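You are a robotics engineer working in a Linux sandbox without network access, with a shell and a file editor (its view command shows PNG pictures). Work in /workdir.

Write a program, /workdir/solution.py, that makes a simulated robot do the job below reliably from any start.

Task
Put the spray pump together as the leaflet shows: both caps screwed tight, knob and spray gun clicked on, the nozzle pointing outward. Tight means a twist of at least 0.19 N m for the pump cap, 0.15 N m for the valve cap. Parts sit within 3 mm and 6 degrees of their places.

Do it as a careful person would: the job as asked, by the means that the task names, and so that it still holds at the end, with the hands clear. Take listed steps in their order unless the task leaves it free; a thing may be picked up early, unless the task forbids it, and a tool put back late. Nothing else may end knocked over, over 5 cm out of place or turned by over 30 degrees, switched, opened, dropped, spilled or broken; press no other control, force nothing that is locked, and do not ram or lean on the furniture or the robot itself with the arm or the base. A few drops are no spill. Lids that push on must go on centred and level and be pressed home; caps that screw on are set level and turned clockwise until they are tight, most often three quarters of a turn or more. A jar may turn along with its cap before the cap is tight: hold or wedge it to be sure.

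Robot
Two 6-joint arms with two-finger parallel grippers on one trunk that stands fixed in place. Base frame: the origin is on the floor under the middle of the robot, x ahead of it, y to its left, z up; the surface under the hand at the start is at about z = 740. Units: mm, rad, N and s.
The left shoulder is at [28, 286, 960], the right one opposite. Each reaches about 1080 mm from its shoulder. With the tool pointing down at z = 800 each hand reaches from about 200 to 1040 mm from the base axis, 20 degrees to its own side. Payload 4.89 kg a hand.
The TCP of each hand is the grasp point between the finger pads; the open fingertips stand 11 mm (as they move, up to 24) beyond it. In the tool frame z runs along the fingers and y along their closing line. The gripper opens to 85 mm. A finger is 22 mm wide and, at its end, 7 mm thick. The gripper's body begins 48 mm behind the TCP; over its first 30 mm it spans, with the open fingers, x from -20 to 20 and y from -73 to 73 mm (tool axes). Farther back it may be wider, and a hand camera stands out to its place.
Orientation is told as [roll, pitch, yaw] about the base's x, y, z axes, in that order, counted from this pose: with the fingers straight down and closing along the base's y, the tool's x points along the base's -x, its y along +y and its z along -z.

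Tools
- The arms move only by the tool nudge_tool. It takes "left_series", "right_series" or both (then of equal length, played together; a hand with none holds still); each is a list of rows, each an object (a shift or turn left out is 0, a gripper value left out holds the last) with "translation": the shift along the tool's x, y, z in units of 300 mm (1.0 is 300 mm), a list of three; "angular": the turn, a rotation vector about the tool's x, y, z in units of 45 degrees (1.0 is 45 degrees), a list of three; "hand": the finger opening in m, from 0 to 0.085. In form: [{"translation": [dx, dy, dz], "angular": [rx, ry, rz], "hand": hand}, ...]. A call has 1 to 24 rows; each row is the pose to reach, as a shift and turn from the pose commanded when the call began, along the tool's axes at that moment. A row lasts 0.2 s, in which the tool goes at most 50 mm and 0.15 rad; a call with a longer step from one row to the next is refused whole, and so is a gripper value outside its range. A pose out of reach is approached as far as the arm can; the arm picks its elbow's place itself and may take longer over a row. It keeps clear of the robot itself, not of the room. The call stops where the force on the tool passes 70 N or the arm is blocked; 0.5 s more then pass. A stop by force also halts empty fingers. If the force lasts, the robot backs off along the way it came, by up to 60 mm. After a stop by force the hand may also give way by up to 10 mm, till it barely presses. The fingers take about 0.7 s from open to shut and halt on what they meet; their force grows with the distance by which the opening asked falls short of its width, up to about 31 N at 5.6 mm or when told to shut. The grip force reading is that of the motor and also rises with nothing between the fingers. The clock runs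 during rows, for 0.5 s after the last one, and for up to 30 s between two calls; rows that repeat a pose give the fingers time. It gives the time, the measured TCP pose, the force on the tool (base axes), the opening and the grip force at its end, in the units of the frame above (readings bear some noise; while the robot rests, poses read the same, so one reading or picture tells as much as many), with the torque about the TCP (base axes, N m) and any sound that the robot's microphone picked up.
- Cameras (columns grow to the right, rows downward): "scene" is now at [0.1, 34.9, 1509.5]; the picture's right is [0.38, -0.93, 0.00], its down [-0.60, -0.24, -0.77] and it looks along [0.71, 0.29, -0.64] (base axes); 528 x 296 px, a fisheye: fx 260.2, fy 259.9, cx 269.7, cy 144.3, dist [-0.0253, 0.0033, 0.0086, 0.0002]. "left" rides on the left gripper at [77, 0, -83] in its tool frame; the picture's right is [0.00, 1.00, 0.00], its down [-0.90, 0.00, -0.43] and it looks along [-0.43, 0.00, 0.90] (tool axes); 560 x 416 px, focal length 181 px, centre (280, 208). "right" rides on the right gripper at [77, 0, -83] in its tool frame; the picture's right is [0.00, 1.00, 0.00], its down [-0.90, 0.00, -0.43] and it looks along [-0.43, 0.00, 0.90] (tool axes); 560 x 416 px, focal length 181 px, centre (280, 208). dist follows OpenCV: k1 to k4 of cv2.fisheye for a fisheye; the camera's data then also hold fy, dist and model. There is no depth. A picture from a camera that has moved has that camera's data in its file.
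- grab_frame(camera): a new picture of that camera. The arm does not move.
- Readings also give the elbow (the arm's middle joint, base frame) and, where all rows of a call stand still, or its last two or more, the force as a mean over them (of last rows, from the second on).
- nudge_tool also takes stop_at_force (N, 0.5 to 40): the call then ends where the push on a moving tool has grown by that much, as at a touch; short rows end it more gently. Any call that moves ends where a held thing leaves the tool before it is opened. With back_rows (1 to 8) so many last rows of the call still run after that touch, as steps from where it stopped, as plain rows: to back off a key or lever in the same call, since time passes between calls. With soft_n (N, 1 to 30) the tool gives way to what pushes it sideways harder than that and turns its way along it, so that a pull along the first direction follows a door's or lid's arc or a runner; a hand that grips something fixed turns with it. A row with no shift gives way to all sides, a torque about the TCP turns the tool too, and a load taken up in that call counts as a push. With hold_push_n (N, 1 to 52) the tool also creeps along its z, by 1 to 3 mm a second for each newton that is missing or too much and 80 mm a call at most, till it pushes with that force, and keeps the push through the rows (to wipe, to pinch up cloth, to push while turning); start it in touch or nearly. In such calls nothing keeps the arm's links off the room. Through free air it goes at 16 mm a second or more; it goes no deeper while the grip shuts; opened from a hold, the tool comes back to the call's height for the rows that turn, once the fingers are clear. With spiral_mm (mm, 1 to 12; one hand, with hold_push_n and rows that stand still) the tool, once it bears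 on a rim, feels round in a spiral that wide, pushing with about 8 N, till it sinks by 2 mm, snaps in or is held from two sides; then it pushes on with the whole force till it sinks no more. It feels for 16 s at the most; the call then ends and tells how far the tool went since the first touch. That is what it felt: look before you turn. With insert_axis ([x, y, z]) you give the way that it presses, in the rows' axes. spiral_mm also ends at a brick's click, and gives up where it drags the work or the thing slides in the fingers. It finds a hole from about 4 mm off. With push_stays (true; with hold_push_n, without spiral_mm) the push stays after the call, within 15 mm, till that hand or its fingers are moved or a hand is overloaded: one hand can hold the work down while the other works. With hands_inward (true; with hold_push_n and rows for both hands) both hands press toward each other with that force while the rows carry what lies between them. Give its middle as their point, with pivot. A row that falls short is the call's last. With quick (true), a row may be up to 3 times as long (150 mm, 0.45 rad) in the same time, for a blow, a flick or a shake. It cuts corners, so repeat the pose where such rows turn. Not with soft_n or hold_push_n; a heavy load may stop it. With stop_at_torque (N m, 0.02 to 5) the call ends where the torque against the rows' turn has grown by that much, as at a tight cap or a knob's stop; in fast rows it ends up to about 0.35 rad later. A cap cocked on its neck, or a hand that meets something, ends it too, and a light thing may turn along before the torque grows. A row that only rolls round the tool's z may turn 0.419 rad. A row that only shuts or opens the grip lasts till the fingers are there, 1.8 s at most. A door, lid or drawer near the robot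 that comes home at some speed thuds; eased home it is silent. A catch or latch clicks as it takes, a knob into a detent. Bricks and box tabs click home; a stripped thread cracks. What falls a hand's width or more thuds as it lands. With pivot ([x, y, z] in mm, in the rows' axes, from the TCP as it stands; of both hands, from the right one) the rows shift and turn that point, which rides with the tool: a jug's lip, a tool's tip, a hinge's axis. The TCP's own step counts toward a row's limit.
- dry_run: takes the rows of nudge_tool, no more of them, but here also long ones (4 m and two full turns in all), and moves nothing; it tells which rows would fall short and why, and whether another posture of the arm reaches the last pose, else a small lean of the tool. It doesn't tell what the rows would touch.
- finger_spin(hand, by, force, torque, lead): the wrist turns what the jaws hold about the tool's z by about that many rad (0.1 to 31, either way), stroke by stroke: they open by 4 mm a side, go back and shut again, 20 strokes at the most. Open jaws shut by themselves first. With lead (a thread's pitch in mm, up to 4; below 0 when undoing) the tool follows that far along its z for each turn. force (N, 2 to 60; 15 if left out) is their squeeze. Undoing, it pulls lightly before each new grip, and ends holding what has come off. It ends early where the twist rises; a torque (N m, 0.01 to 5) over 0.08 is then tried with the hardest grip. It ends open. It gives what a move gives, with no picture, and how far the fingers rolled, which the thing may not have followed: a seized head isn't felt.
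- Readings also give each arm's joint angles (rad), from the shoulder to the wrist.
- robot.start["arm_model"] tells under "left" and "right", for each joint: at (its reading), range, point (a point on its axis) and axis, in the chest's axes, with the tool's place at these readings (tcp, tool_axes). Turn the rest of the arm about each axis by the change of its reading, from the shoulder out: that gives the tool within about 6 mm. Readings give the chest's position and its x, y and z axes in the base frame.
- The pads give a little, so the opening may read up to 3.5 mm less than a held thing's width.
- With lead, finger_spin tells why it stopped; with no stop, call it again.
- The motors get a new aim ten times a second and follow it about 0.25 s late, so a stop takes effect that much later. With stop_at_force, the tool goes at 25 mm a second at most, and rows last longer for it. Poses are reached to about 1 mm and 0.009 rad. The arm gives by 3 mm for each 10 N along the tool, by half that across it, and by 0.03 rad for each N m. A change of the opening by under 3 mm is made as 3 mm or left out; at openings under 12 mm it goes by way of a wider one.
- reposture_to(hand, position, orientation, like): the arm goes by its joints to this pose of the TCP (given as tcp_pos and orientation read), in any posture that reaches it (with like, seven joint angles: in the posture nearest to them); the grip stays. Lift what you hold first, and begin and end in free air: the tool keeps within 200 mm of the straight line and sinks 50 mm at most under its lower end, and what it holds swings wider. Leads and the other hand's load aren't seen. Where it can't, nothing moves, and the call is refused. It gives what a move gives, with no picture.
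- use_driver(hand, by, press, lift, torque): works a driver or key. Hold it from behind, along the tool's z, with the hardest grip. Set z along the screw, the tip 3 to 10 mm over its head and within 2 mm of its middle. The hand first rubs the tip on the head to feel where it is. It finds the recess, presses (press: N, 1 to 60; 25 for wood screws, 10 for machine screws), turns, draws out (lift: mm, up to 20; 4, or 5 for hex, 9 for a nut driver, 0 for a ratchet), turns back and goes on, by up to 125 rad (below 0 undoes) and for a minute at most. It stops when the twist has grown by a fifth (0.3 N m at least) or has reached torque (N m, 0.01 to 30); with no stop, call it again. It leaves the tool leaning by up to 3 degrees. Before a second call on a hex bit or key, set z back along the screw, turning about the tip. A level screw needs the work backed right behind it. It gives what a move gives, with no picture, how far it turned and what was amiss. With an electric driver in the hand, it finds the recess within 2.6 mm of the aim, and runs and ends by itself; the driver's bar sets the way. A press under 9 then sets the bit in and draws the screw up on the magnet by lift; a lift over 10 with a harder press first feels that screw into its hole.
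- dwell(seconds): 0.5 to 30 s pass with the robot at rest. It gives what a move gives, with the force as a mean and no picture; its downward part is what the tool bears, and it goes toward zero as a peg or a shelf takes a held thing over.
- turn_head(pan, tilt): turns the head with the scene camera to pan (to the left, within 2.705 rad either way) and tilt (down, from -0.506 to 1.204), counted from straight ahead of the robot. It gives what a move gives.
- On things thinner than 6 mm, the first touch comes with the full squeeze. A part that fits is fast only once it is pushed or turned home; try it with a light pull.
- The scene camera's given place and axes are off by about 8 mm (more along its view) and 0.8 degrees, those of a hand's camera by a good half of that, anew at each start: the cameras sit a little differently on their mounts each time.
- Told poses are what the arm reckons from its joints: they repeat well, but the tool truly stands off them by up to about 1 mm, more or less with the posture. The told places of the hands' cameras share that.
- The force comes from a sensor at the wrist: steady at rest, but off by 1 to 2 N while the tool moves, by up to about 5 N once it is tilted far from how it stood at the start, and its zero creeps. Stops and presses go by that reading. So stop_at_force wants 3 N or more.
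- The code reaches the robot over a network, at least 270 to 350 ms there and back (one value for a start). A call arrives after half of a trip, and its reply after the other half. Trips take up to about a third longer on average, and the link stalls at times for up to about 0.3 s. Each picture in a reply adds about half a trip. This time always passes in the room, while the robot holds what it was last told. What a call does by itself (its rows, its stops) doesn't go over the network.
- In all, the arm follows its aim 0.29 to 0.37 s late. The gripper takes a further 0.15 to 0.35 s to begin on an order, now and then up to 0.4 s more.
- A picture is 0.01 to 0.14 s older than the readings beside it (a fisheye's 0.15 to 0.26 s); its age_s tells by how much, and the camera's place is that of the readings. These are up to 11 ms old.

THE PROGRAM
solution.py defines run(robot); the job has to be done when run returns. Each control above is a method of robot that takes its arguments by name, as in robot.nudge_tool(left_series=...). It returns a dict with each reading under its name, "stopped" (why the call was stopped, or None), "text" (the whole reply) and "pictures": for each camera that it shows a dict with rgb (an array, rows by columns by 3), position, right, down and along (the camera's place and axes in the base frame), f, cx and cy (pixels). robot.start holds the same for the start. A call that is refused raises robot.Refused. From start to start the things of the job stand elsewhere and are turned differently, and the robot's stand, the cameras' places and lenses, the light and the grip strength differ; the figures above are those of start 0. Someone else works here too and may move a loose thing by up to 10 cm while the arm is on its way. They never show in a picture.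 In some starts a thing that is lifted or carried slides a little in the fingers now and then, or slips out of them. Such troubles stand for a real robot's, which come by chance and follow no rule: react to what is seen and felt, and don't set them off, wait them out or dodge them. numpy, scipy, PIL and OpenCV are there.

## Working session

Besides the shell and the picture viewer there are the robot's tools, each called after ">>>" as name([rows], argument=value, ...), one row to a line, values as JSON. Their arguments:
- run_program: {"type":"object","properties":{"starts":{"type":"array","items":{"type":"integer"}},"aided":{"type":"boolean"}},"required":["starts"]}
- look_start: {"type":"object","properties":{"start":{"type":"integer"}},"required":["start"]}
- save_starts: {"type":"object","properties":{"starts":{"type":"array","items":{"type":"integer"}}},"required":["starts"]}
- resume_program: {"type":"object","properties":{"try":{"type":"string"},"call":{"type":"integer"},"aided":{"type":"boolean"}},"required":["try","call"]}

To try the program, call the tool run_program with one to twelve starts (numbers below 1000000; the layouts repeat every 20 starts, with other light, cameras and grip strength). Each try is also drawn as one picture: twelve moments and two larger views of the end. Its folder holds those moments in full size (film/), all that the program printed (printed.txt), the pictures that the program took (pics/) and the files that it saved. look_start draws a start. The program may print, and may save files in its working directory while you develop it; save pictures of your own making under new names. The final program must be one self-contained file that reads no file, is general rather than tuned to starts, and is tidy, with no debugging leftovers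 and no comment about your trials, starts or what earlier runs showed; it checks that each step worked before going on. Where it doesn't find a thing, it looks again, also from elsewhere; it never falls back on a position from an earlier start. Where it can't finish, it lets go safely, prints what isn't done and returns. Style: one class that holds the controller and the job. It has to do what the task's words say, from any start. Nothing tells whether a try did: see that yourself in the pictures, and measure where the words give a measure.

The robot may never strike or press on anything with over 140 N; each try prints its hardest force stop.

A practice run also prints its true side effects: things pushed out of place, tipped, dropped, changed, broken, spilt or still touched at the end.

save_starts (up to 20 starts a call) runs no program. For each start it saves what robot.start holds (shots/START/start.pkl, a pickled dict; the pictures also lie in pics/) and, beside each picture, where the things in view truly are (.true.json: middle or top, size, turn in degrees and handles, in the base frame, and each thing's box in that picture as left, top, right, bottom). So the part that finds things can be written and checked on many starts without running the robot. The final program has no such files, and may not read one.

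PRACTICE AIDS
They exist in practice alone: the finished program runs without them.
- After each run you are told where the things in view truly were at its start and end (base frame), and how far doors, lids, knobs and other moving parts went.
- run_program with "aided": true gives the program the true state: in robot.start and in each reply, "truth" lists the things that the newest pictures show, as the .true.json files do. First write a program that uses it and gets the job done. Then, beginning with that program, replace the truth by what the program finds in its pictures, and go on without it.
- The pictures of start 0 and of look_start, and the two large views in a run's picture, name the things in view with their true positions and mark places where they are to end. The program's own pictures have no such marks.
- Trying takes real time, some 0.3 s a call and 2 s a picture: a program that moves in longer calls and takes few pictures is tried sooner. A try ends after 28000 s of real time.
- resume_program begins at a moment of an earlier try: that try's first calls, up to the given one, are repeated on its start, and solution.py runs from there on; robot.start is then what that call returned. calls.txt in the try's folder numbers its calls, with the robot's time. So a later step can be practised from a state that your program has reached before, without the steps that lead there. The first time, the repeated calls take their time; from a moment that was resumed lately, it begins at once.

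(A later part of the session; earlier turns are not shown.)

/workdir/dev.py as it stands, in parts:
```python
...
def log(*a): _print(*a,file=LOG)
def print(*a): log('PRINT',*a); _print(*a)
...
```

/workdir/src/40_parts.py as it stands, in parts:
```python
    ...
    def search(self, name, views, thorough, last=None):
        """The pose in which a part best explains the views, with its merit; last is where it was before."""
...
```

```bash
cd /workdir && cat src/70_job.py; cat dev.py; cat off.py; cat ed.py; cat build.py
```

```text
    # ---------------------------------------------------------------- fitting the parts

    def mouth_xy(self, name):
        """Where the neck, or the last part that stands up from it, takes the named part."""
        below = {"piston": "barrel", "pump cap": "piston", "knob": "piston", "spray gun": "suction tube"}.get(name)
        if below is None:
            return self.seat(name)[:2, 3]
        return self.place(self.tank @ self.fitted[below], PARTS[below].length * Z)[:2]

    def plan_seating(self):
        """The turn about its own axis in which the held part goes home with the most room for the hand."""
        name, hand, own = self.held.name, self.held.hand, np.linalg.inv(self.held.pose)
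        points, boxes = self.obstacles(hand), self.approach_boxes(self.opening(hand), self.opening(hand) + 12)
        points = points[np.linalg.norm((points - self.seat(name)[:3, 3])[:, :2], axis=1) > 26]

        def merit(rotation):
            tool = self.frame(self.seat(name)[:3, 3], rotation) @ own
            return min(self.clearance(hand, tool, boxes, points), 10) - 0.01 * abs(self.arm(hand, tool).twist)

        turns = [self.seat(name)[:3, :3] @ self.turn(Z, spin) for spin in range(0, 1 if name == "spray gun" else 360, 10)]
        return max(turns, key=merit)

    def carry(self, goal):
        """Takes the held part to a pose, round the tank rather than over its necks."""
        hand = self.held.hand
        tool = goal @ np.linalg.inv(self.held.pose)
        here, there = (self.local(self.tank, p[:3, 3]) for p in (self.tool[hand] @ self.held.pose, goal))
        if abs(here[1] - there[1]) > 60 and (here[1] - there[1]) * there[1] <= 0:
            aside = self.tank[:3, 0] * (95 if here[0] > 60 else -105)
            self.travel(hand, self.raised(self.shifted(tool, aside), self.bulk(hand)))
        self.travel(hand, tool)

    def insert(self):
        """Lowers the held part into or onto its neck until it rests there."""
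        name, hand = self.held.name, self.held.hand
        part, floor = PARTS[name], self.tank[2, 3]
        rotation = self.plan_seating()

        def tool_at(height):
            return self.frame((*self.mouth_xy(name), floor + height), rotation) @ np.linalg.inv(self.held.pose)

        def foot(tool):
            return (tool @ self.held.pose)[2, 3] - floor

        self.carry(self.frame((*self.mouth_xy(name), floor + part.mouth + 22), rotation))
        for attempt in range(3):
            for _ in range(3):
                view = self.look(hand)
                slid = self.measure_held(view)
                self.follow_tank([view], self.solids(name, view.tool @ self.held.pose))
                if not slid:
                    break
                self.go(hand, tool_at(part.mouth + 22), stride=12)
            self.aim(hand, tool_at(part.mouth + 4), self.held.pose[:3, 3])
            for _ in range(3):
                self.feel(hand, self.shifted(self.tool[hand], (part.touch - 3 - foot(self.tool[hand])) * Z), 5, 4)
                if foot(self.tool[hand]) < part.touch + 2:
                    return
                before = foot(self.tool[hand])
                if foot(self.press(hand, 9, spiral_mm=3 + attempt)) > before - 1.5:
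                    break
            self.go(hand, self.shifted(self.tool[hand], (part.mouth + 22 - foot(self.tool[hand])) * Z), stride=12)
        raise RuntimeError("it does not go in")

    def click_on(self):
        """Turns the held part the right way round on its neck, pushes until it clicks and lets go."""
        name, hand = self.held.name, self.held.hand
        self.engaged.add(name)
        pose = self.tool[hand] @ self.held.pose
        error = self.nozzle_error(name, pose)
        if abs(error) > 2:
            self.move(hand, self.swung(self.tool[hand], self.turn(Z, -error), pose[:3, 3]), stop_at_torque=0.3)
        for force in (22, 32, 42):
            if not self.clicked:
                self.press(hand, force)
        self.release()
        if not self.clicked:
            raise RuntimeError("it did not click")

    def release(self):
        """Lets go of the held part and lifts the hand clear of it."""
        name, hand = self.held.name, self.held.hand
        self.loose[name], self.held = self.tool[hand] @ self.held.pose, None
        self.set_opening(hand, self.opening(hand) + (7 if name == "gasket" else 12))
        top = self.skin(self.solids(name, self.loose[name]), 200)[:, 2].max()
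        self.go(hand, self.raised(self.tool[hand], self.bulk(hand), top + 15 - self.tank[2, 3]), stride=12)

    def inspect(self, name, height):
        """Looks from two sides at a part that should sit on its neck with its foot at that height."""
        hand, part = self.active_hand(), PARTS[name]
        pose = self.frame((*self.mouth_xy(name), self.tank[2, 3] + height), self.seat(name)[:3, :3])
        self.loose[name] = pose
        above = self.place(pose, (part.length + 50) * Z)
        above[2] = max(above[2], self.skin(self.fixed_solids(self.tank), 200)[:, 2].max() + 35)
        arm, views = self.arm(hand, self.tool[hand]), []
        for yaw in (arm.yaw, arm.yaw - 100 * (1 if arm.twist > 0 else -1)):
            self.travel(hand, self.upright_tool(above, yaw), 85)
            views.append(self.look(hand))
        self.follow_tank(views, self.solids(name, pose))
        others, best = self.surroundings(name), Record(support=-1)
        for rise, spin in product((0, 4, 8, 13), (0, -12, 12) if name == "spray gun" else (0,)):
            start = self.frame((*self.mouth_xy(name), pose[2, 3] + rise), self.turn(Z, spin) @ pose[:3, :3])
            found, support = self.fit(lambda p: self.solids(name, p), start, views, (0.8, 0.8, 2, 1.5, 1.5, 8),
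                                      pivot=self.place(start, part.length * Z), others=others)
            if support > best.support + 0.01:
                best = Record(support=support, pose=found)
        colour = self.agreement(name, best.pose, views, others)[0]
        self.loose[name] = best.pose
        if (best.support < 0.45 or colour < 0.2 or abs(best.pose[2, 3] - pose[2, 3]) > 2.5
                or not self.is_home(name, best.pose) or abs(self.nozzle_error(name, best.pose)) > NOZZLE_SLACK):
            self.doubtful.add(name)
            raise RuntimeError("it does not sit in its place")
        return best.pose

    def grip_cap(self, name):
        """Grips a cap that sits on its neck, with the tool's axis on the neck's."""
        hand, part = self.active_hand(), PARTS[name]
        width, tips, _ = part.top
        foot = np.r_[self.seat(name)[:2, 3], self.loose[name][2, 3]]
        grip = self.upright_tool(foot + (tips + self.fingertip(width)) * Z, self.arm(hand, self.tool[hand]).yaw)
        self.travel(hand, self.shifted(grip, (part.length - tips + 12) * Z), width + 14)
        self.aim(hand, self.shifted(grip, (part.length - tips + 6) * Z), np.zeros(3))
        self.feel(hand, grip, 4)
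        self.set_opening(hand, 0)
        if abs(self.opening(hand) - width) > 3:
            raise RuntimeError("the fingers missed it")
        return hand

    def screw(self, name):
        """Turns a cap that rests on its neck until it is tight; takes it off again if it jams on the way."""
        hand, part = self.grip_cap(name), PARTS[name]
        width, tips, _ = part.top
        self.press(hand, 6)
        self.engaged.add(name)
        tight = any("torque" in (self.call("finger_spin", hand=hand, by=8.0, force=20, torque=part.torque,
                                           lead=part.pitch)["stopped"] or "") for _ in range(4))
        self.set_opening(hand, width + 12)
        self.go(hand, self.shifted(self.tool[hand], (part.length - tips + 12) * Z), stride=12)
        top = self.feel_height(hand, self.place(self.seat(name), part.length * Z), 0.5 * width, 0)
        self.go(hand, self.shifted(self.tool[hand], 25 * Z), stride=12)
        rise = top - self.seat(name)[2, 3] - part.length
        self.loose[name] = self.shifted(self.seat(name), rise * Z)
        if rise > 2.2:
            self.unscrew(name)
            raise RuntimeError("it has not gone all the way down")
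        if not tight:
            raise RuntimeError("it is not tight")

    def unscrew(self, name):
        hand, part = self.grip_cap(name), PARTS[name]
        for _ in range(3):
            self.call("finger_spin", hand=hand, by=-7.0, force=30, lead=-part.pitch)
            if self.opening(hand) < part.top[0] + 2:
                self.engaged.discard(name)
                self.loose.pop(name)
                own = self.frame((part.top[1] + self.fingertip(part.top[0])) * Z, FINGERS_DOWN)
                self.held = Record(name=name, hand=hand, end="top", pose=own)
                return

    def set_down(self):
        """Puts the held part down on a free spot of the board."""
        name, hand = self.held.name, self.held.hand
        self.park(OTHER[hand])
        tool, boxes, points = self.tool[hand], self.bulk(hand, self.opening(hand) + 14), self.obstacles(hand)
        tool = self.upright_tool(tool[:3, 3], self.arm(hand, tool).yaw)
        tool = self.shifted(tool, (self.tank[2, 3] - self.lowest(tool, boxes)) * Z)
        spots = [self.place(self.tank, (x, y * SIDE[hand], tool[2, 3] - self.tank[2, 3]))
                 for y in (220, 280, 160, 330) for x in (-60, -110, 0, 60)]
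        goal = max((self.frame(spot, tool[:3, :3]) for spot in spots), key=lambda p: self.clearance(hand, p, boxes, points))
        self.travel(hand, self.shifted(goal, 20 * Z))
        self.feel(hand, self.shifted(goal, -12 * Z), 4, 3)
        self.release()

    def install(self, name):
        """Fits one part, from wherever it is, and checks the result."""
        part = PARTS[name]
        self.pick(name)
        if self.held:
            hand, pose = self.held.hand, self.tool[self.held.hand] @ self.held.pose
            if name not in self.engaged or np.linalg.norm((pose - self.seat(name))[:3, 3]) > 10:
                self.clicked = False
                self.go(hand, self.raised(self.tool[hand], self.bulk(hand)), stride=25)
                self.measure_held(self.look(hand))
                if self.held.end == "foot":
                    self.hand_over()
                self.insert()
            if hasattr(part, "clicks"):
                self.click_on()
            else:
                self.release()
        if hasattr(part, "torque"):
            if name not in self.engaged:
                self.inspect(name, part.touch)
            self.screw(name)
        self.fitted[name] = np.linalg.inv(self.tank) @ self.inspect(name, part.seat)
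        del self.loose[name]
        self.clicked = False

    def recover(self):
        """Frees the hands after a setback; a held part is put down."""
        for hand in HANDS:
            if self.opening(hand) < 80 and not (self.held and self.held.hand == hand):
                self.set_opening(hand, self.opening(hand) + 12)
        for _ in range(3):
            if self.held:
                self.attempt("putting it down", self.set_down)
        if self.held:
            self.doubtful.add(self.held.name)
            self.release()

    def attempt(self, title, step, *arguments):
        """Runs a step and tells whether it went through."""
        try:
            step(*arguments)
        except self.setbacks as setback:
            print(f"{title}: {setback}")
            return False
        return True

    def prepare(self):
        """Finds the tank and the parts."""
        self.tank = None
        self.go("right", self.upright_tool((560, -430, TABLE_HEIGHT + 350)))
        views = [self.calibrate("left")]
        self.park("left")
        views.append(self.calibrate("right"))
        self.survey(list(PARTS), views)

    def build(self):
        for name in [name for name in PARTS if name not in self.fitted]:
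            for _ in range(ATTEMPTS):
                if self.attempt(name, self.install, name):
                    break
                self.attempt("freeing the hands", self.recover)
            else:
                return

    def assemble(self):
        if any(self.attempt("looking round", self.prepare) for _ in range(3)):
            self.build()
            for hand in HANDS:
                self.attempt("clearing away", self.park, hand)
        left = [name for name in PARTS if name not in self.fitted]
        print("Not done: " + ", ".join(left) if left else "The spray pump is put together.")


def run(robot):
    PumpAssembly(robot).assemble()
import pickle, traceback, time, os
np.set_printoptions(precision=1, suppress=True, linewidth=170)
TN={'relief valve':'relief valve','valve cap':'valve cap','gasket':'neck gasket','barrel':'pump barrel','piston':'pump piston','pump cap':'pump cap','knob':'pump knob','suction tube':'suction tube','spray gun':'spray gun'}
LOG=open('log.txt','w',buffering=1); _print=print
def log(*a): _print(*a,file=LOG)
def print(*a): log('PRINT',*a); _print(*a)
class Spy:
    def __init__(s,r): s.r=r; s.start=r.start; s.Refused=r.Refused; s.T={}; s.n=0; s.clock=r.start['clock']; s.up(r.start)
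    def up(s,r):
        for t in r.get('truth') or []: s.T[t['name']]=t
        s.clock=r.get('clock',s.clock)
    def __getattr__(s,k):
        def f(**a):
            s.n+=1
            try: r=getattr(s.r,k)(**a)
            except s.Refused as e: log('  REFUSED',s.n,k,e); raise
            s.up(r); st=r.get('stopped')
            if st and 'changed by as much' not in st: log('  !!',s.n,s.clock,st[:160])
            for l in r['text'].split('\n'):
                if l.startswith('heard') or 'short' in l or 'spiral' in l or 'rolled' in l or 'first touch' in l: log('  !!',s.n,s.clock,l[:200])
            return r
        return f
class Dev(PumpAssembly):
    def err(s,n,pose):
        t=s.robot.T.get(TN[n])
        if t is None or pose is None: return ''
        c=s.place(pose,[18.5,0,30.5]) if n=='spray gun' else s.middle(n,pose)
        return f"err {c-t['centre']} tilt {s.angle(pose[:3,2],Z):.1f}/{t['tilt']}"+(f" yaw {np.degrees(np.arctan2(pose[1,0],pose[0,0])):.1f}/{t['yaw']}" if n=='spray gun' else '')
    def say(s,*a): log(f'[{s.robot.n} {s.robot.clock:.0f}s]',*a)
    def state(s): return {k:v for k,v in vars(s).items() if k not in('robot','readings','setbacks')}
    def look(s,hand):
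        v=super().look(hand); who=traceback.extract_stack()[-2].name
        pickle.dump(({**vars(v),'rgb':v.rgb.astype(np.uint8),'log':None},s.state(),dict(s.robot.T)),open(f'{s.robot.n:04d}_{who}.pkl','wb')); return v
    def calibrate(s,h):
        v=super().calibrate(h); t=s.robot.T.get('pump tank')
        s.say('cal',h,s.tank[:3,3]-(np.r_[t['centre'][:2],752] if t else 0),'yaw %.2f'%np.degrees(np.arctan2(s.tank[1,0],s.tank[0,0])),s.mount[h][:3,3]); return v
    def search(s,n,views,th,last=None):
        t=time.process_time(); b=super().search(n,views,th,last)
        s.say(' search',n,len(views),'merit %.2f'%b.merit,'%.2f %.2f'%(b.colour,b.support) if b.pose is not None else 'NONE',s.local(s.tank,b.pose[:3,3]) if b.pose is not None else '',s.err(n,b.pose),'%.1fs'%(time.process_time()-t)); return b
    def plan_grasp(s,n,sh):
        p=super().plan_grasp(n,sh); a=s.arm(p.hand,s.loose[n]@p.own); s.say(' plan',n,p.hand,p.grip.end,p.grip.lean,'yaw %.0f'%a.yaw,a.lean,'room %.1f'%p.room,'open',p.opening); return p
    def stands_still(s,n,p,v):
        r=super().stands_still(n,p,v)
        if not r: s.say(' REPLAN',n,len(v))
        return r
    def take(s,n,h,g,pose):
        super().take(n,h,g,pose); s.inhand=s.local(s.tool[h],s.robot.T[TN[n]]['centre']); s.say(' take',n,h,'w',s.opening(h),s.held.pose[:3,3],s.err(n,s.tool[h]@s.held.pose))
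    def measure_held(s,v):
        o=s.held.pose; b=super().measure_held(v); t=s.robot.T.get(TN[s.held.name]); now=s.local(v.tool,t['centre']); d=now-s.inhand; s.inhand=now
        s.say(' held',s.held.name,'SLID' if b else '','TRUESLIDE' if np.linalg.norm(d)>2.2 else '',d,'w',v.opening,'d',(s.held.pose-o)[:3,3],'%.1f'%s.angle(o[:3,2],s.held.pose[:3,2]),s.err(s.held.name,v.tool@s.held.pose)); return b
    def plan_handover(s):
        t=time.process_time(); p=super().plan_handover(); h=s.held.hand; a=s.arm(OTHER[h],p.pose@p.grip.tool); b=s.arm(h,p.pose@np.linalg.inv(s.held.pose))
        s.say(' handover',s.local(s.tank,p.pose[:3,3]),'cost %.1f'%p.cost,p.grip.lean,p.grip.tool[:3,3],'giver',b.lean,'%.0f'%b.twist,'taker',a.lean,'%.0f'%a.twist,'%.1fs'%(time.process_time()-t)); return p
    def feel(s,h,g,*a):
        r=super().feel(h,g,*a)
        if s.held and s.held.hand==h:
            t=s.robot.T.get(TN[s.held.name],{}); s.say(' feel',r,'foot',s.local(s.tank,(s.tool[h]@s.held.pose)[:3,3]),'F',s.readings[h+'_wrist_force'],t.get('foot_top_z'))
        elif r: s.say(' touch',(s.tool[h]-g)[:3,3],'F',s.readings[h+'_wrist_force'])
        return r
    def press(s,h,f,**k):
        r=super().press(h,f,**k); s.say(' press',f,k,s.local(s.tank,(r@s.held.pose)[:3,3]) if s.held else '','F',s.readings[h+'_wrist_force']); return r
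    def follow_tank(s,v,o=()):
        a=s.tank; super().follow_tank(v,o); s.q=(0,0); t=s.robot.T.get('pump tank'); s.say(' tank d',(s.tank-a)[:2,3],'err',s.tank[:2,3]-t['centre'][:2] if t else '','yaw %.1f'%np.degrees(np.arctan2(s.tank[1,0],s.tank[0,0])))
    def feel_height(s,*a):
        r=super().feel_height(*a); s.say(' height %.1f'%r); return r
    def inspect(s,n,h):
        try: return super().inspect(n,h)
        finally: s.say(' inspect',n,h,s.local(s.tank,s.loose[n][:3,3]),s.err(n,s.loose[n]),s.robot.T.get(TN[n],{}).get('foot_top_z'),'%.2f %.2f'%(getattr(s,'q',(0,0))))
    def fit(s,*a,**k):
        r=super().fit(*a,**k); s.q=(max(r[1],getattr(s,'q',(0,0))[0]),0); return r
    def agreement(s,*a,**k):
        r=super().agreement(*a,**k); s.q=(getattr(s,'q',(0,0))[0],r[0]); return r
    def has_left(s,n,v):
        r=super().has_left(n,v)
        if r: s.say(' GONE',n,s.err(n,s.loose[n]))
        return r
    def screw(s,n):
        super().screw(n)
        if not TWIST: return
        h=s.grip_cap(n); r=s.call('dwell',seconds=0.5); t0=r[h+'_ft_torque'][2]; y0=s.arm(h,s.tool[h]).yaw; out=[]
        for k in range(10):
            s.nudge(h,[{'angular':[0,0,a/45]} for a in (0.2,0.4,0.6,0.6,0.6)]); tz=s.readings[h+'_ft_torque'][2]-t0; out.append('%.1f:%.3f'%(s.arm(h,s.tool[h]).yaw-y0,tz))
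            if abs(tz)>0.21: break
        s.say(' TWIST',n,out); s.set_opening(h,s.opening(h)+12); s.go(h,s.shifted(s.tool[h],40*Z),stride=12)
    def install(s,n):
        s.say('INSTALL',n); pickle.dump(s.state(),open(f'state_{s.robot.n:04d}.pkl','wb'))
        try: super().install(n)
        except Exception:
            log('   '+' < '.join(f'{f.name}:{f.lineno}' for f in traceback.extract_tb(__import__('sys').exc_info()[2])[::-1])); raise
TWIST=False; STATE=None
def run(robot):
    j=Dev(Spy(robot))
    try:
        if STATE:
            vars(j).update({k:v for k,v in pickle.loads(STATE).items() if k not in('tool',)}); j.prepare=lambda:None
        j.assemble()
    except Exception: log(traceback.format_exc()); _print(traceback.format_exc()[-600:])
    j.say('END')
import build,pickle,glob,time,numpy as np,cv2,os
np.set_printoptions(precision=2,suppress=True,linewidth=170)
exec(compile(build.source(),'src','exec'),globals())
def job():
    j=PumpAssembly.__new__(PumpAssembly); j.mount={h:np.eye(4) for h in HANDS}; j.tank=None; j.loose={}; j.fitted={}; j.doubtful=set(); j.held=None; j.misses=[]; j.engaged=set(); j.white={h:None for h in HANDS}; return j
def oldviews(j,pat):
    out=[]
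    for f in sorted(glob.glob(pat)):
        p,pose,r,T=pickle.load(open(f,'rb')); h=os.path.basename(f).split('_')[1]
        v=j.make_view(h,p,j.frame(*pose),r[h+'_grip_width']); v.T=T; v.name=f; out.append(v)
    return out
def draw(j,v,solids,half=60,sc=4,others=(),text=''):
    _,uv,_=j.contour(v,solids,others)
    c=j.project(v,np.mean([j.place(s[2],[0,0,s[0][:,1].mean()]) for s in solids],0)).round().astype(int).clip(0,[559,415])
    im=cv2.copyMakeBorder(v.rgb[...,::-1].astype(np.uint8),300,300,300,300,0)[c[1]+300-half:c[1]+300+half,c[0]+300-half:c[0]+300+half]
    im=cv2.resize(im,None,fx=sc,fy=sc,interpolation=cv2.INTER_CUBIC); im=(255*(im/255.)**0.7).astype(np.uint8)
    for u in (uv-c+half+.5)*sc-.5: cv2.circle(im,(int(u[0]*16),int(u[1]*16)),14,(0,255,0),-1,cv2.LINE_AA,4)
    im=cv2.rotate(im,cv2.ROTATE_180); cv2.putText(im,text,(3,14),0,0.45,(0,255,255),1); return im
def grid(ims,cols,out='/workdir/pics/a.png'):
    ims=[cv2.resize(i,ims[0].shape[1::-1]) for i in ims]
    while len(ims)%cols: ims.append(np.zeros_like(ims[0]))
    cv2.imwrite(out,np.vstack([np.hstack(ims[i:i+cols]) for i in range(0,len(ims),cols)]))
def yaw(T): return np.degrees(np.arctan2(T[1,0],T[0,0]))
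def six(T): return np.r_[T[:3,3],Rotation.from_matrix(T[:3,:3]).as_rotvec(degrees=True)]
TN={'relief valve':'relief valve','valve cap':'valve cap','gasket':'neck gasket','barrel':'pump barrel','piston':'pump piston','pump cap':'pump cap','knob':'pump knob','suction tube':'suction tube','spray gun':'spray gun'}
def truepose(j,n,T):
    t=T[TN[n]]; c=np.array(t['centre'],float)
    if n=='spray gun':
        a=np.radians(t['yaw']); x=np.array([np.cos(a),np.sin(a),0]); z=np.array([np.sin(a),-np.cos(a),0]); R=np.array([x,np.cross(z,x),z]).T@j.turn(Z,-12)
        p=c-18.5*x-30.5*z; p[2]=752+15.5; return j.frame(p,R)
    if t['tilt']>3: return None
    return j.frame([c[0],c[1],t['foot_top_z'][0]])
def caljob(s):
    j=job(); j.mount,j.tank=pickle.load(open('/workdir/cal9.pkl','rb'))[s]; return j
def load(f):
    v,st,T=pickle.load(open(f,'rb')); j=job(); vars(j).update(st); j.readings={h+'_grip_width':85 for h in HANDS}
    v=Record(**v); v.rgb=v.rgb.astype(np.float32); v.log=cv2.GaussianBlur(np.log(v.rgb+14),(0,0),0.6); v.shades=None; v.T=T; v.name=f
    return j,v
def loadall(run,pat):
    r=[load(f) for f in sorted(glob.glob(f'/workdir/runs/{run}/{pat}.pkl'))]
    j=r[-1][0]
    for _,v in r: v.camera=v.told@j.mount[v.hand]
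    return j,[v for _,v in r]
def crop(j,v,p,half=40,sc=5,img=None):
    c=j.project(v,np.array(p,float)).round().astype(int).clip(0,[559,415])
    im=v.rgb[...,::-1].astype(np.uint8) if img is None else np.dstack([np.uint8(img*255)]*3) if img.ndim==2 else np.uint8(img*255)
    im=cv2.copyMakeBorder(im,300,300,300,300,0)[c[1]+300-half:c[1]+300+half,c[0]+300-half:c[0]+300+half]
    im=cv2.resize(im,None,fx=sc,fy=sc,interpolation=cv2.INTER_CUBIC)
    if img is None: im=(255*(im/255.)**0.7).astype(np.uint8)
    return cv2.rotate(im,cv2.ROTATE_180)
import re
def sub(f,a,b,cnt=1):
    f='/workdir/src/'+f if '/' not in f and f[0].isdigit() else f
    s=open(f).read()
    assert s.count(a)>=1,(f,a[:60])
    open(f,'w').write(s.replace(a,b) if cnt==0 else s.replace(a,b,cnt))
def method(name,new):
    import glob
    for f in sorted(glob.glob('/workdir/src/[0-9]*.py')):
        s=open(f).read()
        m=re.search(r'(    @staticmethod\n)?    def '+name+r'\(.*?(?=\n    (?:def |@static|# ---)|\n\ndef |\Z)',s,re.S)
        if m:
            open(f,'w').write(s[:m.start()]+(new.strip('\n')+'\n' if new.strip() else '')+s[m.end()+(0 if new.strip() else 1):]); return
    assert 0,name
import glob,sys
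def source():
    fs=sorted(glob.glob('/workdir/src/[0-9]*.py'))
    return ''.join(open(f).read() for f in fs)
if __name__=='__main__':
    s=source()
    if len(sys.argv)>1: s+='\n\n'+''.join(open(f).read() for f in sys.argv[1:])
    open('/workdir/solution.py','w').write(s)
```

View /workdir/start0/pics/000_scene.png

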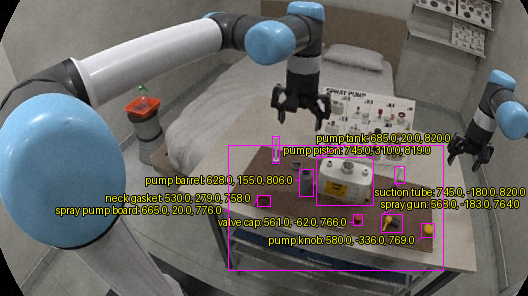

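```bash
cd /workdir; ls runs; ls runs/012_start11 | head -50
```

```text
002_start1
003_start1
004_start1
005_start1
006_start1
007_start1
008_start2
008_start3
008_start4
008_start5
009_start2
009_start3
009_start4
009_start5
010_start1
011_start1
011_start2
011_start5
011_start6
012_start0
012_start10
012_start11
012_start12
012_start13
012_start18
012_start19
012_start3
012_start4
012_start7
012_start8
012_start9
0003_calibrate.pkl
0005_calibrate.pkl
0007_calibrate.pkl
0009_calibrate.pkl
0011_calibrate.pkl
0013_calibrate.pkl
0020_calibrate.pkl
0022_calibrate.pkl
0024_calibrate.pkl
0026_calibrate.pkl
0028_calibrate.pkl
0030_calibrate.pkl
0036_survey.pkl
0038_survey.pkl
0040_survey.pkl
0042_survey.pkl
0045_survey.pkl
0047_survey.pkl
0049_survey.pkl
0051_survey.pkl
0054_pick.pkl
0056_pick.pkl
0059_pick.pkl
0062_install.pkl
0065_insert.pkl
0073_inspect.pkl
0075_inspect.pkl
0078_recall.pkl
0080_recall.pkl
0082_inspect.pkl
0084_inspect.pkl
0087_pick.pkl
0089_pick.pkl
0092_pick.pkl
0095_install.pkl
0098_insert.pkl
0100_insert.pkl
0111_inspect.pkl
0113_inspect.pkl
0149_inspect.pkl
0151_inspect.pkl
0154_pick.pkl
0156_pick.pkl
0159_pick.pkl
0162_install.pkl
0165_insert.pkl
0167_insert.pkl
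0175_inspect.pkl
0177_inspect.pkl
0179_recall.pkl
```

```bash
cd /workdir && grep -h -A0 "TWIST" runs/012_*/log.txt | cut -c1-220; echo; sed -n 108,150p runs/012_start11/calls.txt | cut -c1-260; grep -n "finger_spin\|twist" runs/012_start11/log.txt | head; ls runs/012_start11 | grep -v pkl
```

```text
[127 327s]  TWIST valve cap ['-0.1:0.180', '-0.9:0.170', '-1.1:0.160', '-1.9:0.230']
--
[274 680s]  TWIST pump cap ['-0.2:0.160', '-0.9:0.130', '-1.4:0.150', '-2.1:0.160', '-2.7:0.120', '-3.2:0.160', '-3.6:0.200', '-3.9:0.430']
--
[143 349s]  TWIST valve cap ['-0.5:0.020', '-1.1:0.170', '-1.4:0.230']
--
[270 653s]  TWIST pump cap ['-0.5:0.140', '-1.0:0.130', '-1.6:0.130', '-2.1:0.120', '-2.8:0.140', '-3.8:0.110', '-3.8:0.230']
--
[145 392s]  TWIST valve cap ['-0.3:0.070', '-1.0:0.070', '-1.4:0.030', '-2.0:0.120', '-2.7:0.120', '-3.1:0.140', '-3.8:0.140', '-4.6:0.160', '-4.9:0.160', '-5.6:0.160']
--
[331 834s]  TWIST pump cap ['-0.2:0.160', '-0.7:0.160', '-1.1:0.160', '-1.8:0.150', '-2.3:0.350']
--
[149 369s]  TWIST valve cap ['-0.6:0.040', '-0.9:0.080', '-1.3:0.160', '-2.0:0.230']
--
[289 712s]  TWIST pump cap ['-0.6:0.040', '-0.9:0.020', '-1.3:0.180', '-1.8:0.140', '-2.5:0.260']
--
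[151 357s]  TWIST valve cap ['-0.7:0.100', '-1.1:0.090', '-1.8:0.110', '-2.1:0.200', '-2.6:0.220']
--
[291 672s]  TWIST pump cap ['-0.5:0.130', '-1.0:0.160', '-1.5:0.140', '-2.4:0.150', '-2.9:0.150', '-3.2:0.260']
--
[227 654s]  TWIST valve cap ['-0.5:0.010', '-0.8:0.100', '-1.6:0.080', '-1.8:0.170', '-2.4:0.290']
--
[353 981s]  TWIST pump cap ['-0.2:0.150', '-0.7:0.130', '-1.3:0.160', '-1.7:0.210', '-2.2:0.280']
--
[124 326s]  TWIST valve cap ['-0.5:0.010', '-1.3:0.010', '-1.6:0.080', '-2.0:0.080', '-2.7:0.230']
--
[254 631s]  TWIST pump cap ['-0.2:0.150', '-0.9:0.150', '-1.4:0.130', '-1.9:0.140', '-2.6:0.140', '-3.2:0.210']
--
[138 340s]  TWIST valve cap ['-0.2:0.120', '-0.8:0.180', '-1.5:0.180', '-1.8:0.160', '-2.5:0.170', '-3.1:0.230']
--
[347 906s]  TWIST pump cap ['-0.5:0.080', '-0.9:0.040', '-1.7:0.140', '-1.9:0.120', '-2.5:0.300']
--
[128 326s]  TWIST valve cap ['-0.5:-0.020', '-0.9:0.030', '-1.4:0.020', '-1.7:0.130', '-2.5:0.170', '-2.9:0.180', '-3.7:0.180', '-4.3:0.160', '-4.5:0.180', '-5.2:0.190']
--
[270 686s]  TWIST pump cap ['-0.3:0.160', '-0.9:0.170', '-1.8:0.010', '-2.2:0.040', '-2.6:0.160', '-3.3:0.150', '-3.9:0.180', '-4.4:0.340']
--
[137 360s]  TWIST valve cap ['-0.3:0.050', '-0.8:0.040', '-1.7:0.010', '-1.9:0.120', '-2.8:0.130', '-3.0:0.130', '-3.9:0.140', '-4.2:0.150', '-5.0:0.150', '-5.4:0.150']
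--
[272 673s]  TWIST pump cap ['-0.1:0.230']
--
[130 334s]  TWIST valve cap ['-0.3:0.110', '-1.1:0.090', '-1.5:0.070', '-2.1:0.130', '-2.8:0.170', '-3.2:0.160', '-4.1:0.160', '-4.4:0.200', '-5.3:0.170', '-5.6:0.160']
--
[288 711s]  TWIST pump cap ['-0.2:0.150', '-1.0:0.140', '-1.5:0.130', '-2.3:0.120', '-2.8:0.170', '-3.2:0.400']

108 256.3 s nudge_tool
109 258.2 s nudge_tool
110 260.3 s nudge_tool
111 260.6 s grab_frame
112 264.9 s nudge_tool
113 265.2 s grab_frame
114 267.6 s nudge_tool
115 269.4 s nudge_tool
116 271.6 s nudge_tool
117 273.2 s nudge_tool
118 275.0 s nudge_tool
119 276.5 s nudge_tool
120 316.8 s finger_spin
121 345.7 s finger_spin
122 347.5 s nudge_tool
123 349.3 s nudge_tool
124 351.5 s nudge_tool
125 353.1 s nudge_tool
126 355.3 s nudge_tool
127 357.1 s nudge_tool
128 358.6 s nudge_tool
129 360.0 s nudge_tool
130 361.8 s nudge_tool
131 363.7 s nudge_tool
132 365.5 s nudge_tool
133 368.0 s nudge_tool
134 370.8 s nudge_tool
135 372.1 s dwell
136 374.1 s nudge_tool
137 376.1 s nudge_tool
138 378.1 s nudge_tool
139 380.1 s nudge_tool
140 382.1 s nudge_tool
141 384.1 s nudge_tool
142 386.1 s nudge_tool
143 388.1 s nudge_tool
144 390.1 s nudge_tool
145 392.1 s nudge_tool
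146 393.7 s nudge_tool
147 395.7 s nudge_tool
148 397.8 s nudge_tool
149 398.1 s grab_frame
150 402.4 s nudge_tool
54:  !! 121 345.7 the twist at the wrist rose to the torque asked for
155:  !! 311 794.0 the twist at the wrist rose to the torque asked for
calls.txt
film
film.png
log.txt
pics
printed.txt
solution.py
```

```bash
cd /workdir && cat > solution.py <<'EOF'
import numpy as np
def run(robot):
    s=robot.start
    h='left' if s['left_grip_width']<60 else 'right'
    print(h,s[h+'_grip_width'],s[h+'_grasp_force'],s[h+'_ft_torque'])
    def truth():
        r=robot.grab_frame(camera=h)
        T={t['name']:t for t in r.get('truth') or []}
        return [(n,T[n].get('yaw'),T[n]['centre'],T[n].get('foot_top_z')) for n in ('valve cap','pump tank') if n in T]
    print(truth())
    t0=s[h+'_ft_torque'][2]
    for k in range(22):
        r=robot.nudge_tool(**{h+'_series':[{'angular':[0,0,a/45]} for a in (0.5,1,1.5,1.5,1.5)]})
        tz=r[h+'_ft_torque'][2]-t0
        print(k,'%.1f'%np.degrees(r[h+'_orientation'][2]),'%.3f'%tz,np.round(r[h+'_wrist_force'],1),truth())
        if abs(tz)>0.6: break
EOF
```

```text
(no output)
```

>>> resume_program(try="012_start11", call=135, aided=true)

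```text
start 11: the program ran to its end; ended at 429 s after 45 calls; force stops 0; side effects: pump top is still touched; picture: runs/013_start11/film.png
truly, at the start (base frame, mm): neck gasket middle [432.0, 136.0, 758.0], turned 115.0 degrees; pump barrel middle [630.0, 457.0, 806.0], turned -165.0 degrees; pump piston middle [645.0, 360.0, 819.0], turned -90.0 degrees; suction tube middle [645.0, -130.0, 820.0], turned -90.0 degrees; relief valve middle [556.0, -244.0, 767.0], turned 88.0 degrees; pump cap middle [451.0, 310.0, 772.0], turned -86.0 degrees; pump knob middle [587.0, -169.0, 769.0], turned -141.0 degrees; spray gun middle [663.0, -179.0, 764.0], turned 16.0 degrees; valve cap middle [488.0, -27.0, 766.0], turned 134.0 degrees; pump tank middle [585.0, 70.0, 820.0], turned -90.0 degrees; spray pump board middle [565.0, 70.0, 776.0], turned -90.0 degrees; spray pump leaflet middle [900.0, 95.0, 873.0], turned -106.0 degrees
truly, at the end (base frame, mm): neck gasket middle [432.0, 136.0, 758.0], turned 115.0 degrees; pump barrel middle [630.0, 457.0, 806.0], turned -165.0 degrees; pump piston middle [645.0, 360.0, 819.0], turned -90.0 degrees; suction tube middle [645.0, -130.0, 820.0], turned -90.0 degrees; relief valve middle [587.0, 135.0, 879.0], turned 122.0 degrees; pump cap middle [451.0, 310.0, 772.0], turned -86.0 degrees; pump knob middle [587.0, -169.0, 769.0], turned -141.0 degrees; spray gun middle [663.0, -179.0, 764.0], turned 16.0 degrees; valve cap middle [587.0, 136.0, 884.0], turned 83.0 degrees; pump tank middle [585.0, 70.0, 820.0], turned -93.0 degrees; spray pump board middle [565.0, 70.0, 776.0], turned -90.0 degrees; spray pump leaflet middle [900.0, 95.0, 873.0], turned -106.0 degrees; tile scrubber board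 middle [532.0, 70.0, 522.0], turned -90.0 degrees
98.0]), ('pump tank', -92.0, [584.0, 71.0, 820.0], [752.0, 889.0])]
6 -10.0 0.220 [ 0.8 -1.1 -0.6] [('valve cap', 92.0, [586.0, 136.0, 884.0], [870.0, 898.0]), ('pump tank', -92.0, [584.0, 70.0, 821.0], [752.0, 889.0])]
7 -11.5 0.220 [ 1.2 -0.3  3. ] [('valve cap', 91.0, [586.0, 136.0, 884.0], [870.0, 898.0]), ('pump tank', -92.0, [584.0, 70.0, 820.0], [752.0, 889.0])]
8 -12.8 0.260 [1.2 0.4 2. ] [('valve cap', 90.0, [586.0, 136.0, 884.0], [870.0, 899.0]), ('pump tank', -92.0, [584.0, 70.0, 821.0], [752.0, 889.0])]
9 -14.4 0.260 [1.7 0.6 2.5] [('valve cap', 89.0, [586.0, 136.0, 884.0], [870.0, 899.0]), ('pump tank', -92.0, [584.0, 70.0, 821.0], [752.0, 889.0])]
10 -15.9 0.280 [ 2.1 -0.1  2.6] [('valve cap', 88.0, [586.0, 136.0, 884.0], [870.0, 899.0]), ('pump tank', -92.0, [584.0, 70.0, 821.0], [752.0, 889.0])]
11 -17.3 0.290 [ 1.2 -0.1  3.9] [('valve cap', 87.0, [586.0, 136.0, 884.0], [870.0, 899.0]), ('pump tank', -92.0, [584.0, 70.0, 821.0], [752.0, 889.0])]
12 -18.7 0.310 [1.8 0.3 2.4] [('valve cap', 86.0, [586.0, 136.0, 884.0], [870.0, 899.0]), ('pump tank', -92.0, [584.0, 70.0, 821.0], [752.0, 890.0])]
13 -20.1 0.310 [ 1.  -2.3  2.5] [('valve cap', 85.0, [586.0, 136.0, 885.0], [870.0, 899.0]), ('pump tank', -92.0, [584.0, 70.0, 821.0], [752.0, 890.0])]
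14 -21.9 0.280 [ 1.5 -0.1  1. ] [('valve cap', 85.0, [586.0, 136.0, 884.0], [870.0, 899.0]), ('pump tank', -92.0, [584.0, 70.0, 821.0], [752.0, 890.0])]
15 -23.3 0.300 [-0.2 -0.5  3.5] [('valve cap', 84.0, [586.0, 136.0, 884.0], [870.0, 899.0]), ('pump tank', -92.0, [584.0, 70.0, 821.0], [752.0, 889.0])]
16 -24.7 0.290 [0.3 0.9 2.5] [('valve cap', 84.0, [586.0, 136.0, 884.0], [870.0, 899.0]), ('pump tank', -92.0, [584.0, 70.0, 821.0], [752.0, 889.0])]
17 -26.3 0.280 [-0.1  0.3 -0.7] [('valve cap', 84.0, [587.0, 136.0, 884.0], [870.0, 898.0]), ('pump tank', -93.0, [584.0, 70.0, 820.0], [752.0, 889.0])]
18 -27.8 0.280 [-0.6  0.3 -0.2] [('valve cap', 83.0, [587.0, 136.0, 884.0], [870.0, 898.0]), ('pump tank', -93.0, [584.0, 70.0, 820.0], [752.0, 889.0])]
19 -29.4 0.260 [-0.5  0.4 -0.5] [('valve cap', 83.0, [587.0, 136.0, 884.0], [870.0, 898.0]), ('pump tank', -93.0, [585.0, 70.0, 820.0], [752.0, 889.0])]
20 -31.0 0.240 [-1.  -0.3  1.1] [('valve cap', 83.0, [587.0, 136.0, 884.0], [870.0, 898.0]), ('pump tank', -93.0, [585.0, 70.0, 820.0], [752.0, 889.0])]
21 -32.3 0.230 [-0.8 -0.2  0.5] [('valve cap', 83.0, [587.0, 136.0, 884.0], [870.0, 898.0]), ('pump tank', -93.0, [585.0, 70.0, 820.0], [752.0, 889.0])]
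```

```bash
cd /workdir && cat runs/013_start11/printed.txt | cut -c1-200 | head -12; grep -n "rolled\|finger_spin" runs/012_start11/log.txt | head; sed -n 40,58p runs/012_start11/log.txt | cut -c1-200
```

```text
right 27.7 32.9 [0.04, -0.11, 0.02]
[('valve cap', 99.0, [585.0, 137.0, 884.0], [870.0, 898.0]), ('pump tank', -89.0, [586.0, 71.0, 820.0], [752.0, 888.0])]
0 -1.4 0.060 [-0.5  0.2 -0.5] [('valve cap', 98.0, [585.0, 137.0, 884.0], [870.0, 898.0]), ('pump tank', -90.0, [584.0, 71.0, 820.0], [752.0, 888.0])]
1 -2.7 0.160 [ 0.6 -0.1 -0.8] [('valve cap', 97.0, [585.0, 136.0, 884.0], [870.0, 898.0]), ('pump tank', -91.0, [584.0, 70.0, 820.0], [752.0, 888.0])]
2 -4.1 0.160 [ 0.7  0.2 -0.2] [('valve cap', 96.0, [585.0, 136.0, 884.0], [870.0, 898.0]), ('pump tank', -91.0, [584.0, 70.0, 820.0], [752.0, 888.0])]
3 -5.6 0.180 [ 0.5  0.1 -0.8] [('valve cap', 95.0, [585.0, 136.0, 884.0], [870.0, 898.0]), ('pump tank', -91.0, [584.0, 70.0, 820.0], [752.0, 889.0])]
4 -7.2 0.190 [ 0.1 -1.9 -0.4] [('valve cap', 94.0, [585.0, 137.0, 884.0], [870.0, 898.0]), ('pump tank', -92.0, [584.0, 71.0, 821.0], [752.0, 889.0])]
5 -8.6 0.200 [ 0.5 -1.   3.9] [('valve cap', 93.0, [585.0, 137.0, 884.0], [870.0, 898.0]), ('pump tank', -92.0, [584.0, 71.0, 820.0], [752.0, 889.0])]
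6 -10.0 0.220 [ 0.8 -1.1 -0.6] [('valve cap', 92.0, [586.0, 136.0, 884.0], [870.0, 898.0]), ('pump tank', -92.0, [584.0, 70.0, 821.0], [752.0, 889.0])]
7 -11.5 0.220 [ 1.2 -0.3  3. ] [('valve cap', 91.0, [586.0, 136.0, 884.0], [870.0, 898.0]), ('pump tank', -92.0, [584.0, 70.0, 820.0], [752.0, 889.0])]
8 -12.8 0.260 [1.2 0.4 2. ] [('valve cap', 90.0, [586.0, 136.0, 884.0], [870.0, 899.0]), ('pump tank', -92.0, [584.0, 70.0, 821.0], [752.0, 889.0])]
9 -14.4 0.260 [1.7 0.6 2.5] [('valve cap', 89.0, [586.0, 136.0, 884.0], [870.0, 899.0]), ('pump tank', -92.0, [584.0, 70.0, 821.0], [752.0, 889.0])]
53:  !! 120 316.8 fingers rolled: 7.994
55:  !! 121 345.7 fingers rolled: 4.712
154:  !! 310 764.9 fingers rolled: 7.994
156:  !! 311 794.0 fingers rolled: 4.869
[93 215s]  take valve cap right w 27.7 [ 0.  -0.  32.8] err [-0.2  0.6  0.3] tilt 0.0/0
[95 218s]  held valve cap   [-0.6  1.3  0.3] w 27.7 d [0.1 0.5 0.2] 0.1 err [ 0.2 -0.4  0.4] tilt 0.1/0
[98 222s]  held valve cap SLID  [-0.3 -0.4 -0. ] w 27.7 d [-1.3 -0.1  2. ] 2.7 err [ 1.1  0.9 -1.6] tilt 2.5/0
[98 222s]  tank d [0.1 0.4] err [ 0.1 -0.1] yaw -0.3
[100 224s]  held valve cap   [ 1.  -0.3 -0.7] w 27.7 d [-0.  -0.   0.1] 0.1 err [ 1.8  1.9 -2.3] tilt 0.3/3
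[100 224s]  tank d [0.1 0.1] err [ 0.2 -0. ] yaw -0.5
[104 233s]  feel True foot [ -0.2  66.6 125.3] F [-1.5, 0.4, -0.6] [879.0, 909.0]
  !! 105 251.4 the right tool went since the first touch: [-0.5, 1.8, -0.2]
[106 253s]  press 9 {'spiral_mm': 3} [ -0.   68.8 119.4] F [0.4, -1.9, 3.1]
[107 254s]  feel False foot [ -0.5  69.3 119.5] F [0.9, -2.3, 4.9] [874.0, 902.0]
[113 265s]  tank d [-1.2  0.7] err [ 0.  -0.3] yaw -0.1
[113 265s]  inspect valve cap 121.5 [  0.3  66.3 121.7] err [ 0.4  0.  -0.1] tilt 0.3/0 [874.0, 902.0] 0.68 0.78
[119 276s]  press 6 {}  F [-0.7, -0.8, 2.3]
  !! 120 316.8 fingers rolled: 7.994
  !! 121 345.7 the twist at the wrist rose to the torque asked for
  !! 121 345.7 fingers rolled: 4.712
[126 355s]  touch [-0.4  0.1 12.2] F [-0.7, -0.2, 0.8]
[126 355s]  height 897.8
[145 392s]  TWIST valve cap ['-0.3:0.070', '-1.0:0.070', '-1.4:0.030', '-2.0:0.120', '-2.7:0.120', '-3.1:0.140', '-3.8:0.140', '-4.6:0.160', '-4.9:0.160', '-5.6:0.160']
```

```bash
cd /workdir && grep -H "TRUESLIDE" runs/01[12]_*/log.txt | sed 's/runs.//;s/.log.txt//' | cut -c1-200; echo; grep -H -B3 "slipped" runs/012_*/log.txt | sed 's/runs.//;s/.log.txt//' | cut -c1-170; cat t6.py
```

```text
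012_start0:[365 873s]  held suction tube SLID TRUESLIDE [ 1.9  0.9 -2.1] w 12.8 d [ 7.9 -0.1  1.2] 5.1 err [ 0.9  0.4 -4.5] tilt 5.6/3
012_start0:[409 983s]  held suction tube SLID TRUESLIDE [ 1.5  0.8 -1.4] w 12.4 d [7.1 1.1 2.7] 5.0 err [ 1.   0.5 -5.1] tilt 5.2/2
012_start4:[227 520s]  held piston  TRUESLIDE [-1.3 -0.4  3.2] w 11.5 d [0.6 0.2 0.1] 0.2 err [-0.7  1.5  3.4] tilt 0.4/0
012_start8:[90 196s]  held valve cap SLID TRUESLIDE [ 0.2 -1.3 -2.4] w 27.7 d [-1.3 -0.  -0.2] 2.9 err [ 0.9  2.3 -1.1] tilt 2.9/0
012_start8:[289 703s]  held knob SLID TRUESLIDE [  0.5   1.1 151.7] w 28.4 d [ 0.2  0.2 10.2] 0.1 err [  0.4  -0.5 142.6] tilt 0.3/0

012_start18-  !! 97 214.8 stopped in row 13 (right hand): the held thing left the tool; the commanded pose is now the measured one
012_start18-  !! 97 214.8 heard: thud
012_start18-   check_held:910 < move:859 < go:867 < travel:975 < carry:1272 < insert:1287 < install:1428 < install:1579
012_start18:PRINT valve cap: it slipped out of the fingers
--
012_start19-  !! 395 1060.2 stopped in row 7 (right hand): the held thing left the tool; the commanded pose is now the measured one
012_start19-  !! 395 1060.2 heard: thud
012_start19-   check_held:910 < move:859 < go:867 < travel:975 < carry:1273 < insert:1287 < install:1428 < install:1579
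012_start19:PRINT suction tube: it slipped out of the fingers
--
012_start4-  !! 157 373.1 stopped in row 3 (left hand): the held thing left the tool; the commanded pose is now the measured one
012_start4-  !! 157 373.1 heard: thud
012_start4-   check_held:910 < move:859 < go:867 < travel:974 < carry:1273 < insert:1287 < install:1428 < install:1579
012_start4:PRINT gasket: it slipped out of the fingers
--
012_start4-  !! 387 979.6 stopped in row 5 (right hand): the held thing left the tool; the commanded pose is now the measured one
012_start4-  !! 387 979.6 heard: thud
012_start4-   check_held:910 < move:859 < go:867 < travel:975 < carry:1273 < insert:1287 < install:1428 < install:1579
012_start4:PRINT suction tube: it slipped out of the fingers
--
012_start4-  !! 428 1068.4 stopped in row 9 (right hand): the held thing left the tool; the commanded pose is now the measured one
012_start4-  !! 428 1068.4 heard: thud
012_start4-   check_held:910 < move:859 < go:867 < travel:974 < hand_over:1219 < install:1427 < install:1579
012_start4:PRINT spray gun: it slipped out of the fingers
--
012_start7-  !! 288 719.5 stopped in row 6 (right hand): the held thing left the tool; the commanded pose is now the measured one
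012_start7-  !! 288 719.5 heard: thud
012_start7-   check_held:910 < move:859 < go:867 < travel:975 < carry:1273 < insert:1287 < install:1428 < install:1579
012_start7:PRINT knob: it slipped out of the fingers
--
012_start8-  !! 288 702.8 heard: thud
012_start8-[289 703s]  held knob SLID TRUESLIDE [  0.5   1.1 151.7] w 28.4 d [ 0.2  0.2 10.2] 0.1 err [  0.4  -0.5 142.6] tilt 0.3/0
012_start8-   check_held:910 < move:859 < go:867 < travel:972 < carry:1273 < insert:1287 < install:1428 < install:1579
012_start8:PRINT knob: it slipped out of the fingers
from off import *
import sys
# free fit of the held part in each held view, against the truth
for run in sys.argv[1:]:
  for f in sorted(glob.glob(f'runs/{run}/*.pkl')):
    if not any(k in f for k in ('install','insert','hand_over')) : continue
    j,v=load(f)
    if j.held is None or j.held.hand!=v.hand: continue
    n=j.held.name; t=v.T.get(TN[n]); P=v.tool@j.held.pose
    cen=lambda p: j.place(p,[18.5,0,30.5]) if n=='spray gun' else j.middle(n,p)
    true=j.local(v.tool,t['centre']); piv=j.place(v.tool,(0,0,15))
    Q,q=j.fit(lambda p:j.solids(n,p),P,[v],(8,1,8,0.6,8,6),v.tool[:3,:3],piv,reaches=(5,4,3,2,1.5,1.2,1.2))
    print(os.path.basename(f)[:12],'%-12s'%n,'true',true.round(1),'prior-true',(j.local(v.tool,cen(P))-true).round(1),'fit-true',(j.local(v.tool,cen(Q))-true).round(1),'tilt %.1f/%s'%(j.angle(Q[:3,2],Z),t['tilt']),'%.2f'%q)
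```

```bash
cd /workdir && cat > t7.py <<'EOF'
import re,glob,numpy as np
np.set_printoptions(precision=1,suppress=True,linewidth=170)
rows={}
for f in sorted(glob.glob('runs/01[12]_*/log.txt')):
    for l in open(f):
        m=re.search(r'\[(\d+) \d+s\]  take (.*?) (left|right) w (\S+) \[(.*?)\] err \[(.*?)\] tilt (\S+)/(\S+)',l)
        if m: rows.setdefault(m[2],[]).append((f[5:16],m[1],np.array(m[6].split(),float),m[7],m[8],m[4]))
for n,r in rows.items():
    e=np.array([x[2] for x in r]); print(n,len(r),'mean',e.mean(0),'sd',e.std(0),'max',np.abs(e).max(0))
    for x in r:
        if np.abs(x[2]).max()>1.6: print('    ',*x)
EOF
python3 t7.py; grep -h " held " runs/012_*/log.txt | awk '{print}' | grep -v TRUESLIDE | python3 -c "
import sys,re,numpy as np
D=[]
for l in sys.stdin:
    m=re.search(r'held (.*?) +(?:SLID)? +\[(.*?)\]',l); D.append(np.array(m[2].split(),float))
D=np.array(D); print(len(D),D.std(0),np.abs(D).max(0))"
```

```text
relief valve 16 mean [0.3 0.2 0.8] sd [0.7 0.4 1.2] max [1.6 1.1 4.9]
     012_start19 109 [-1.6 -0.   4.9] 0.3 1 12.5
     012_start19 151 [-0.2  0.7  2.2] 0.2 0 12.5
valve cap 14 mean [-0.1  0.2  0.2] sd [0.3 0.4 0.7] max [0.6 1.1 1.6]
gasket 15 mean [-0.   0.1 -0.1] sd [0.5 0.6 0.7] max [1.2 1.4 2.3]
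     012_start9/ 171 [-0.6  1.4 -2.3] 9.8 14 9.2
barrel 12 mean [-0.4 -0.2  0.5] sd [0.3 0.7 0.3] max [1.  1.3 1.2]
piston 13 mean [-0.2  0.   0.2] sd [0.6 0.6 0.8] max [2.  1.1 1.9]
     012_start10 203 [-2.  -1.1  0.8] 0.2 0 11.6
     012_start4/ 266 [-0.2  0.8  1.9] 0.6 0 11.5
pump cap 12 mean [-0.1  0.   0.3] sd [0.5 0.4 0.5] max [1.2 0.7 1.1]
knob 13 mean [0.2 0.  0.6] sd [0.3 0.4 0.4] max [0.9 1.  1.4]
suction tube 21 mean [0.3 0.3 0.3] sd [0.6 0.6 0.4] max [1.  1.9 1.4]
     012_start8/ 327 [0.6 1.9 1.1] 0.9 0 12.5
spray gun 23 mean [-0.2  0.1  1. ] sd [0.5 0.7 1.5] max [1.2 1.8 6.6]
     011_start6/ 273 [-0.5  0.   2.2] 91.7 90 30.4
     011_start6/ 319 [ 0.4 -0.3  1.8] 90.3 90 30.4
     011_start6/ 360 [-0.6  1.8  6.6] 0.0 0 30.7
     012_start8/ 350 [-0.5  1.7  2.3] 91.1 90 30.4Traceback (most recent call last):
  File "<string>", line 5, in <module>
    m=re.search(r'held (.*?) +(?:SLID)? +\[(.*?)\]',l); D.append(np.array(m[2].split(),float))
                                                                          ~^^^
TypeError: 'NoneType' object is not subscriptable
```

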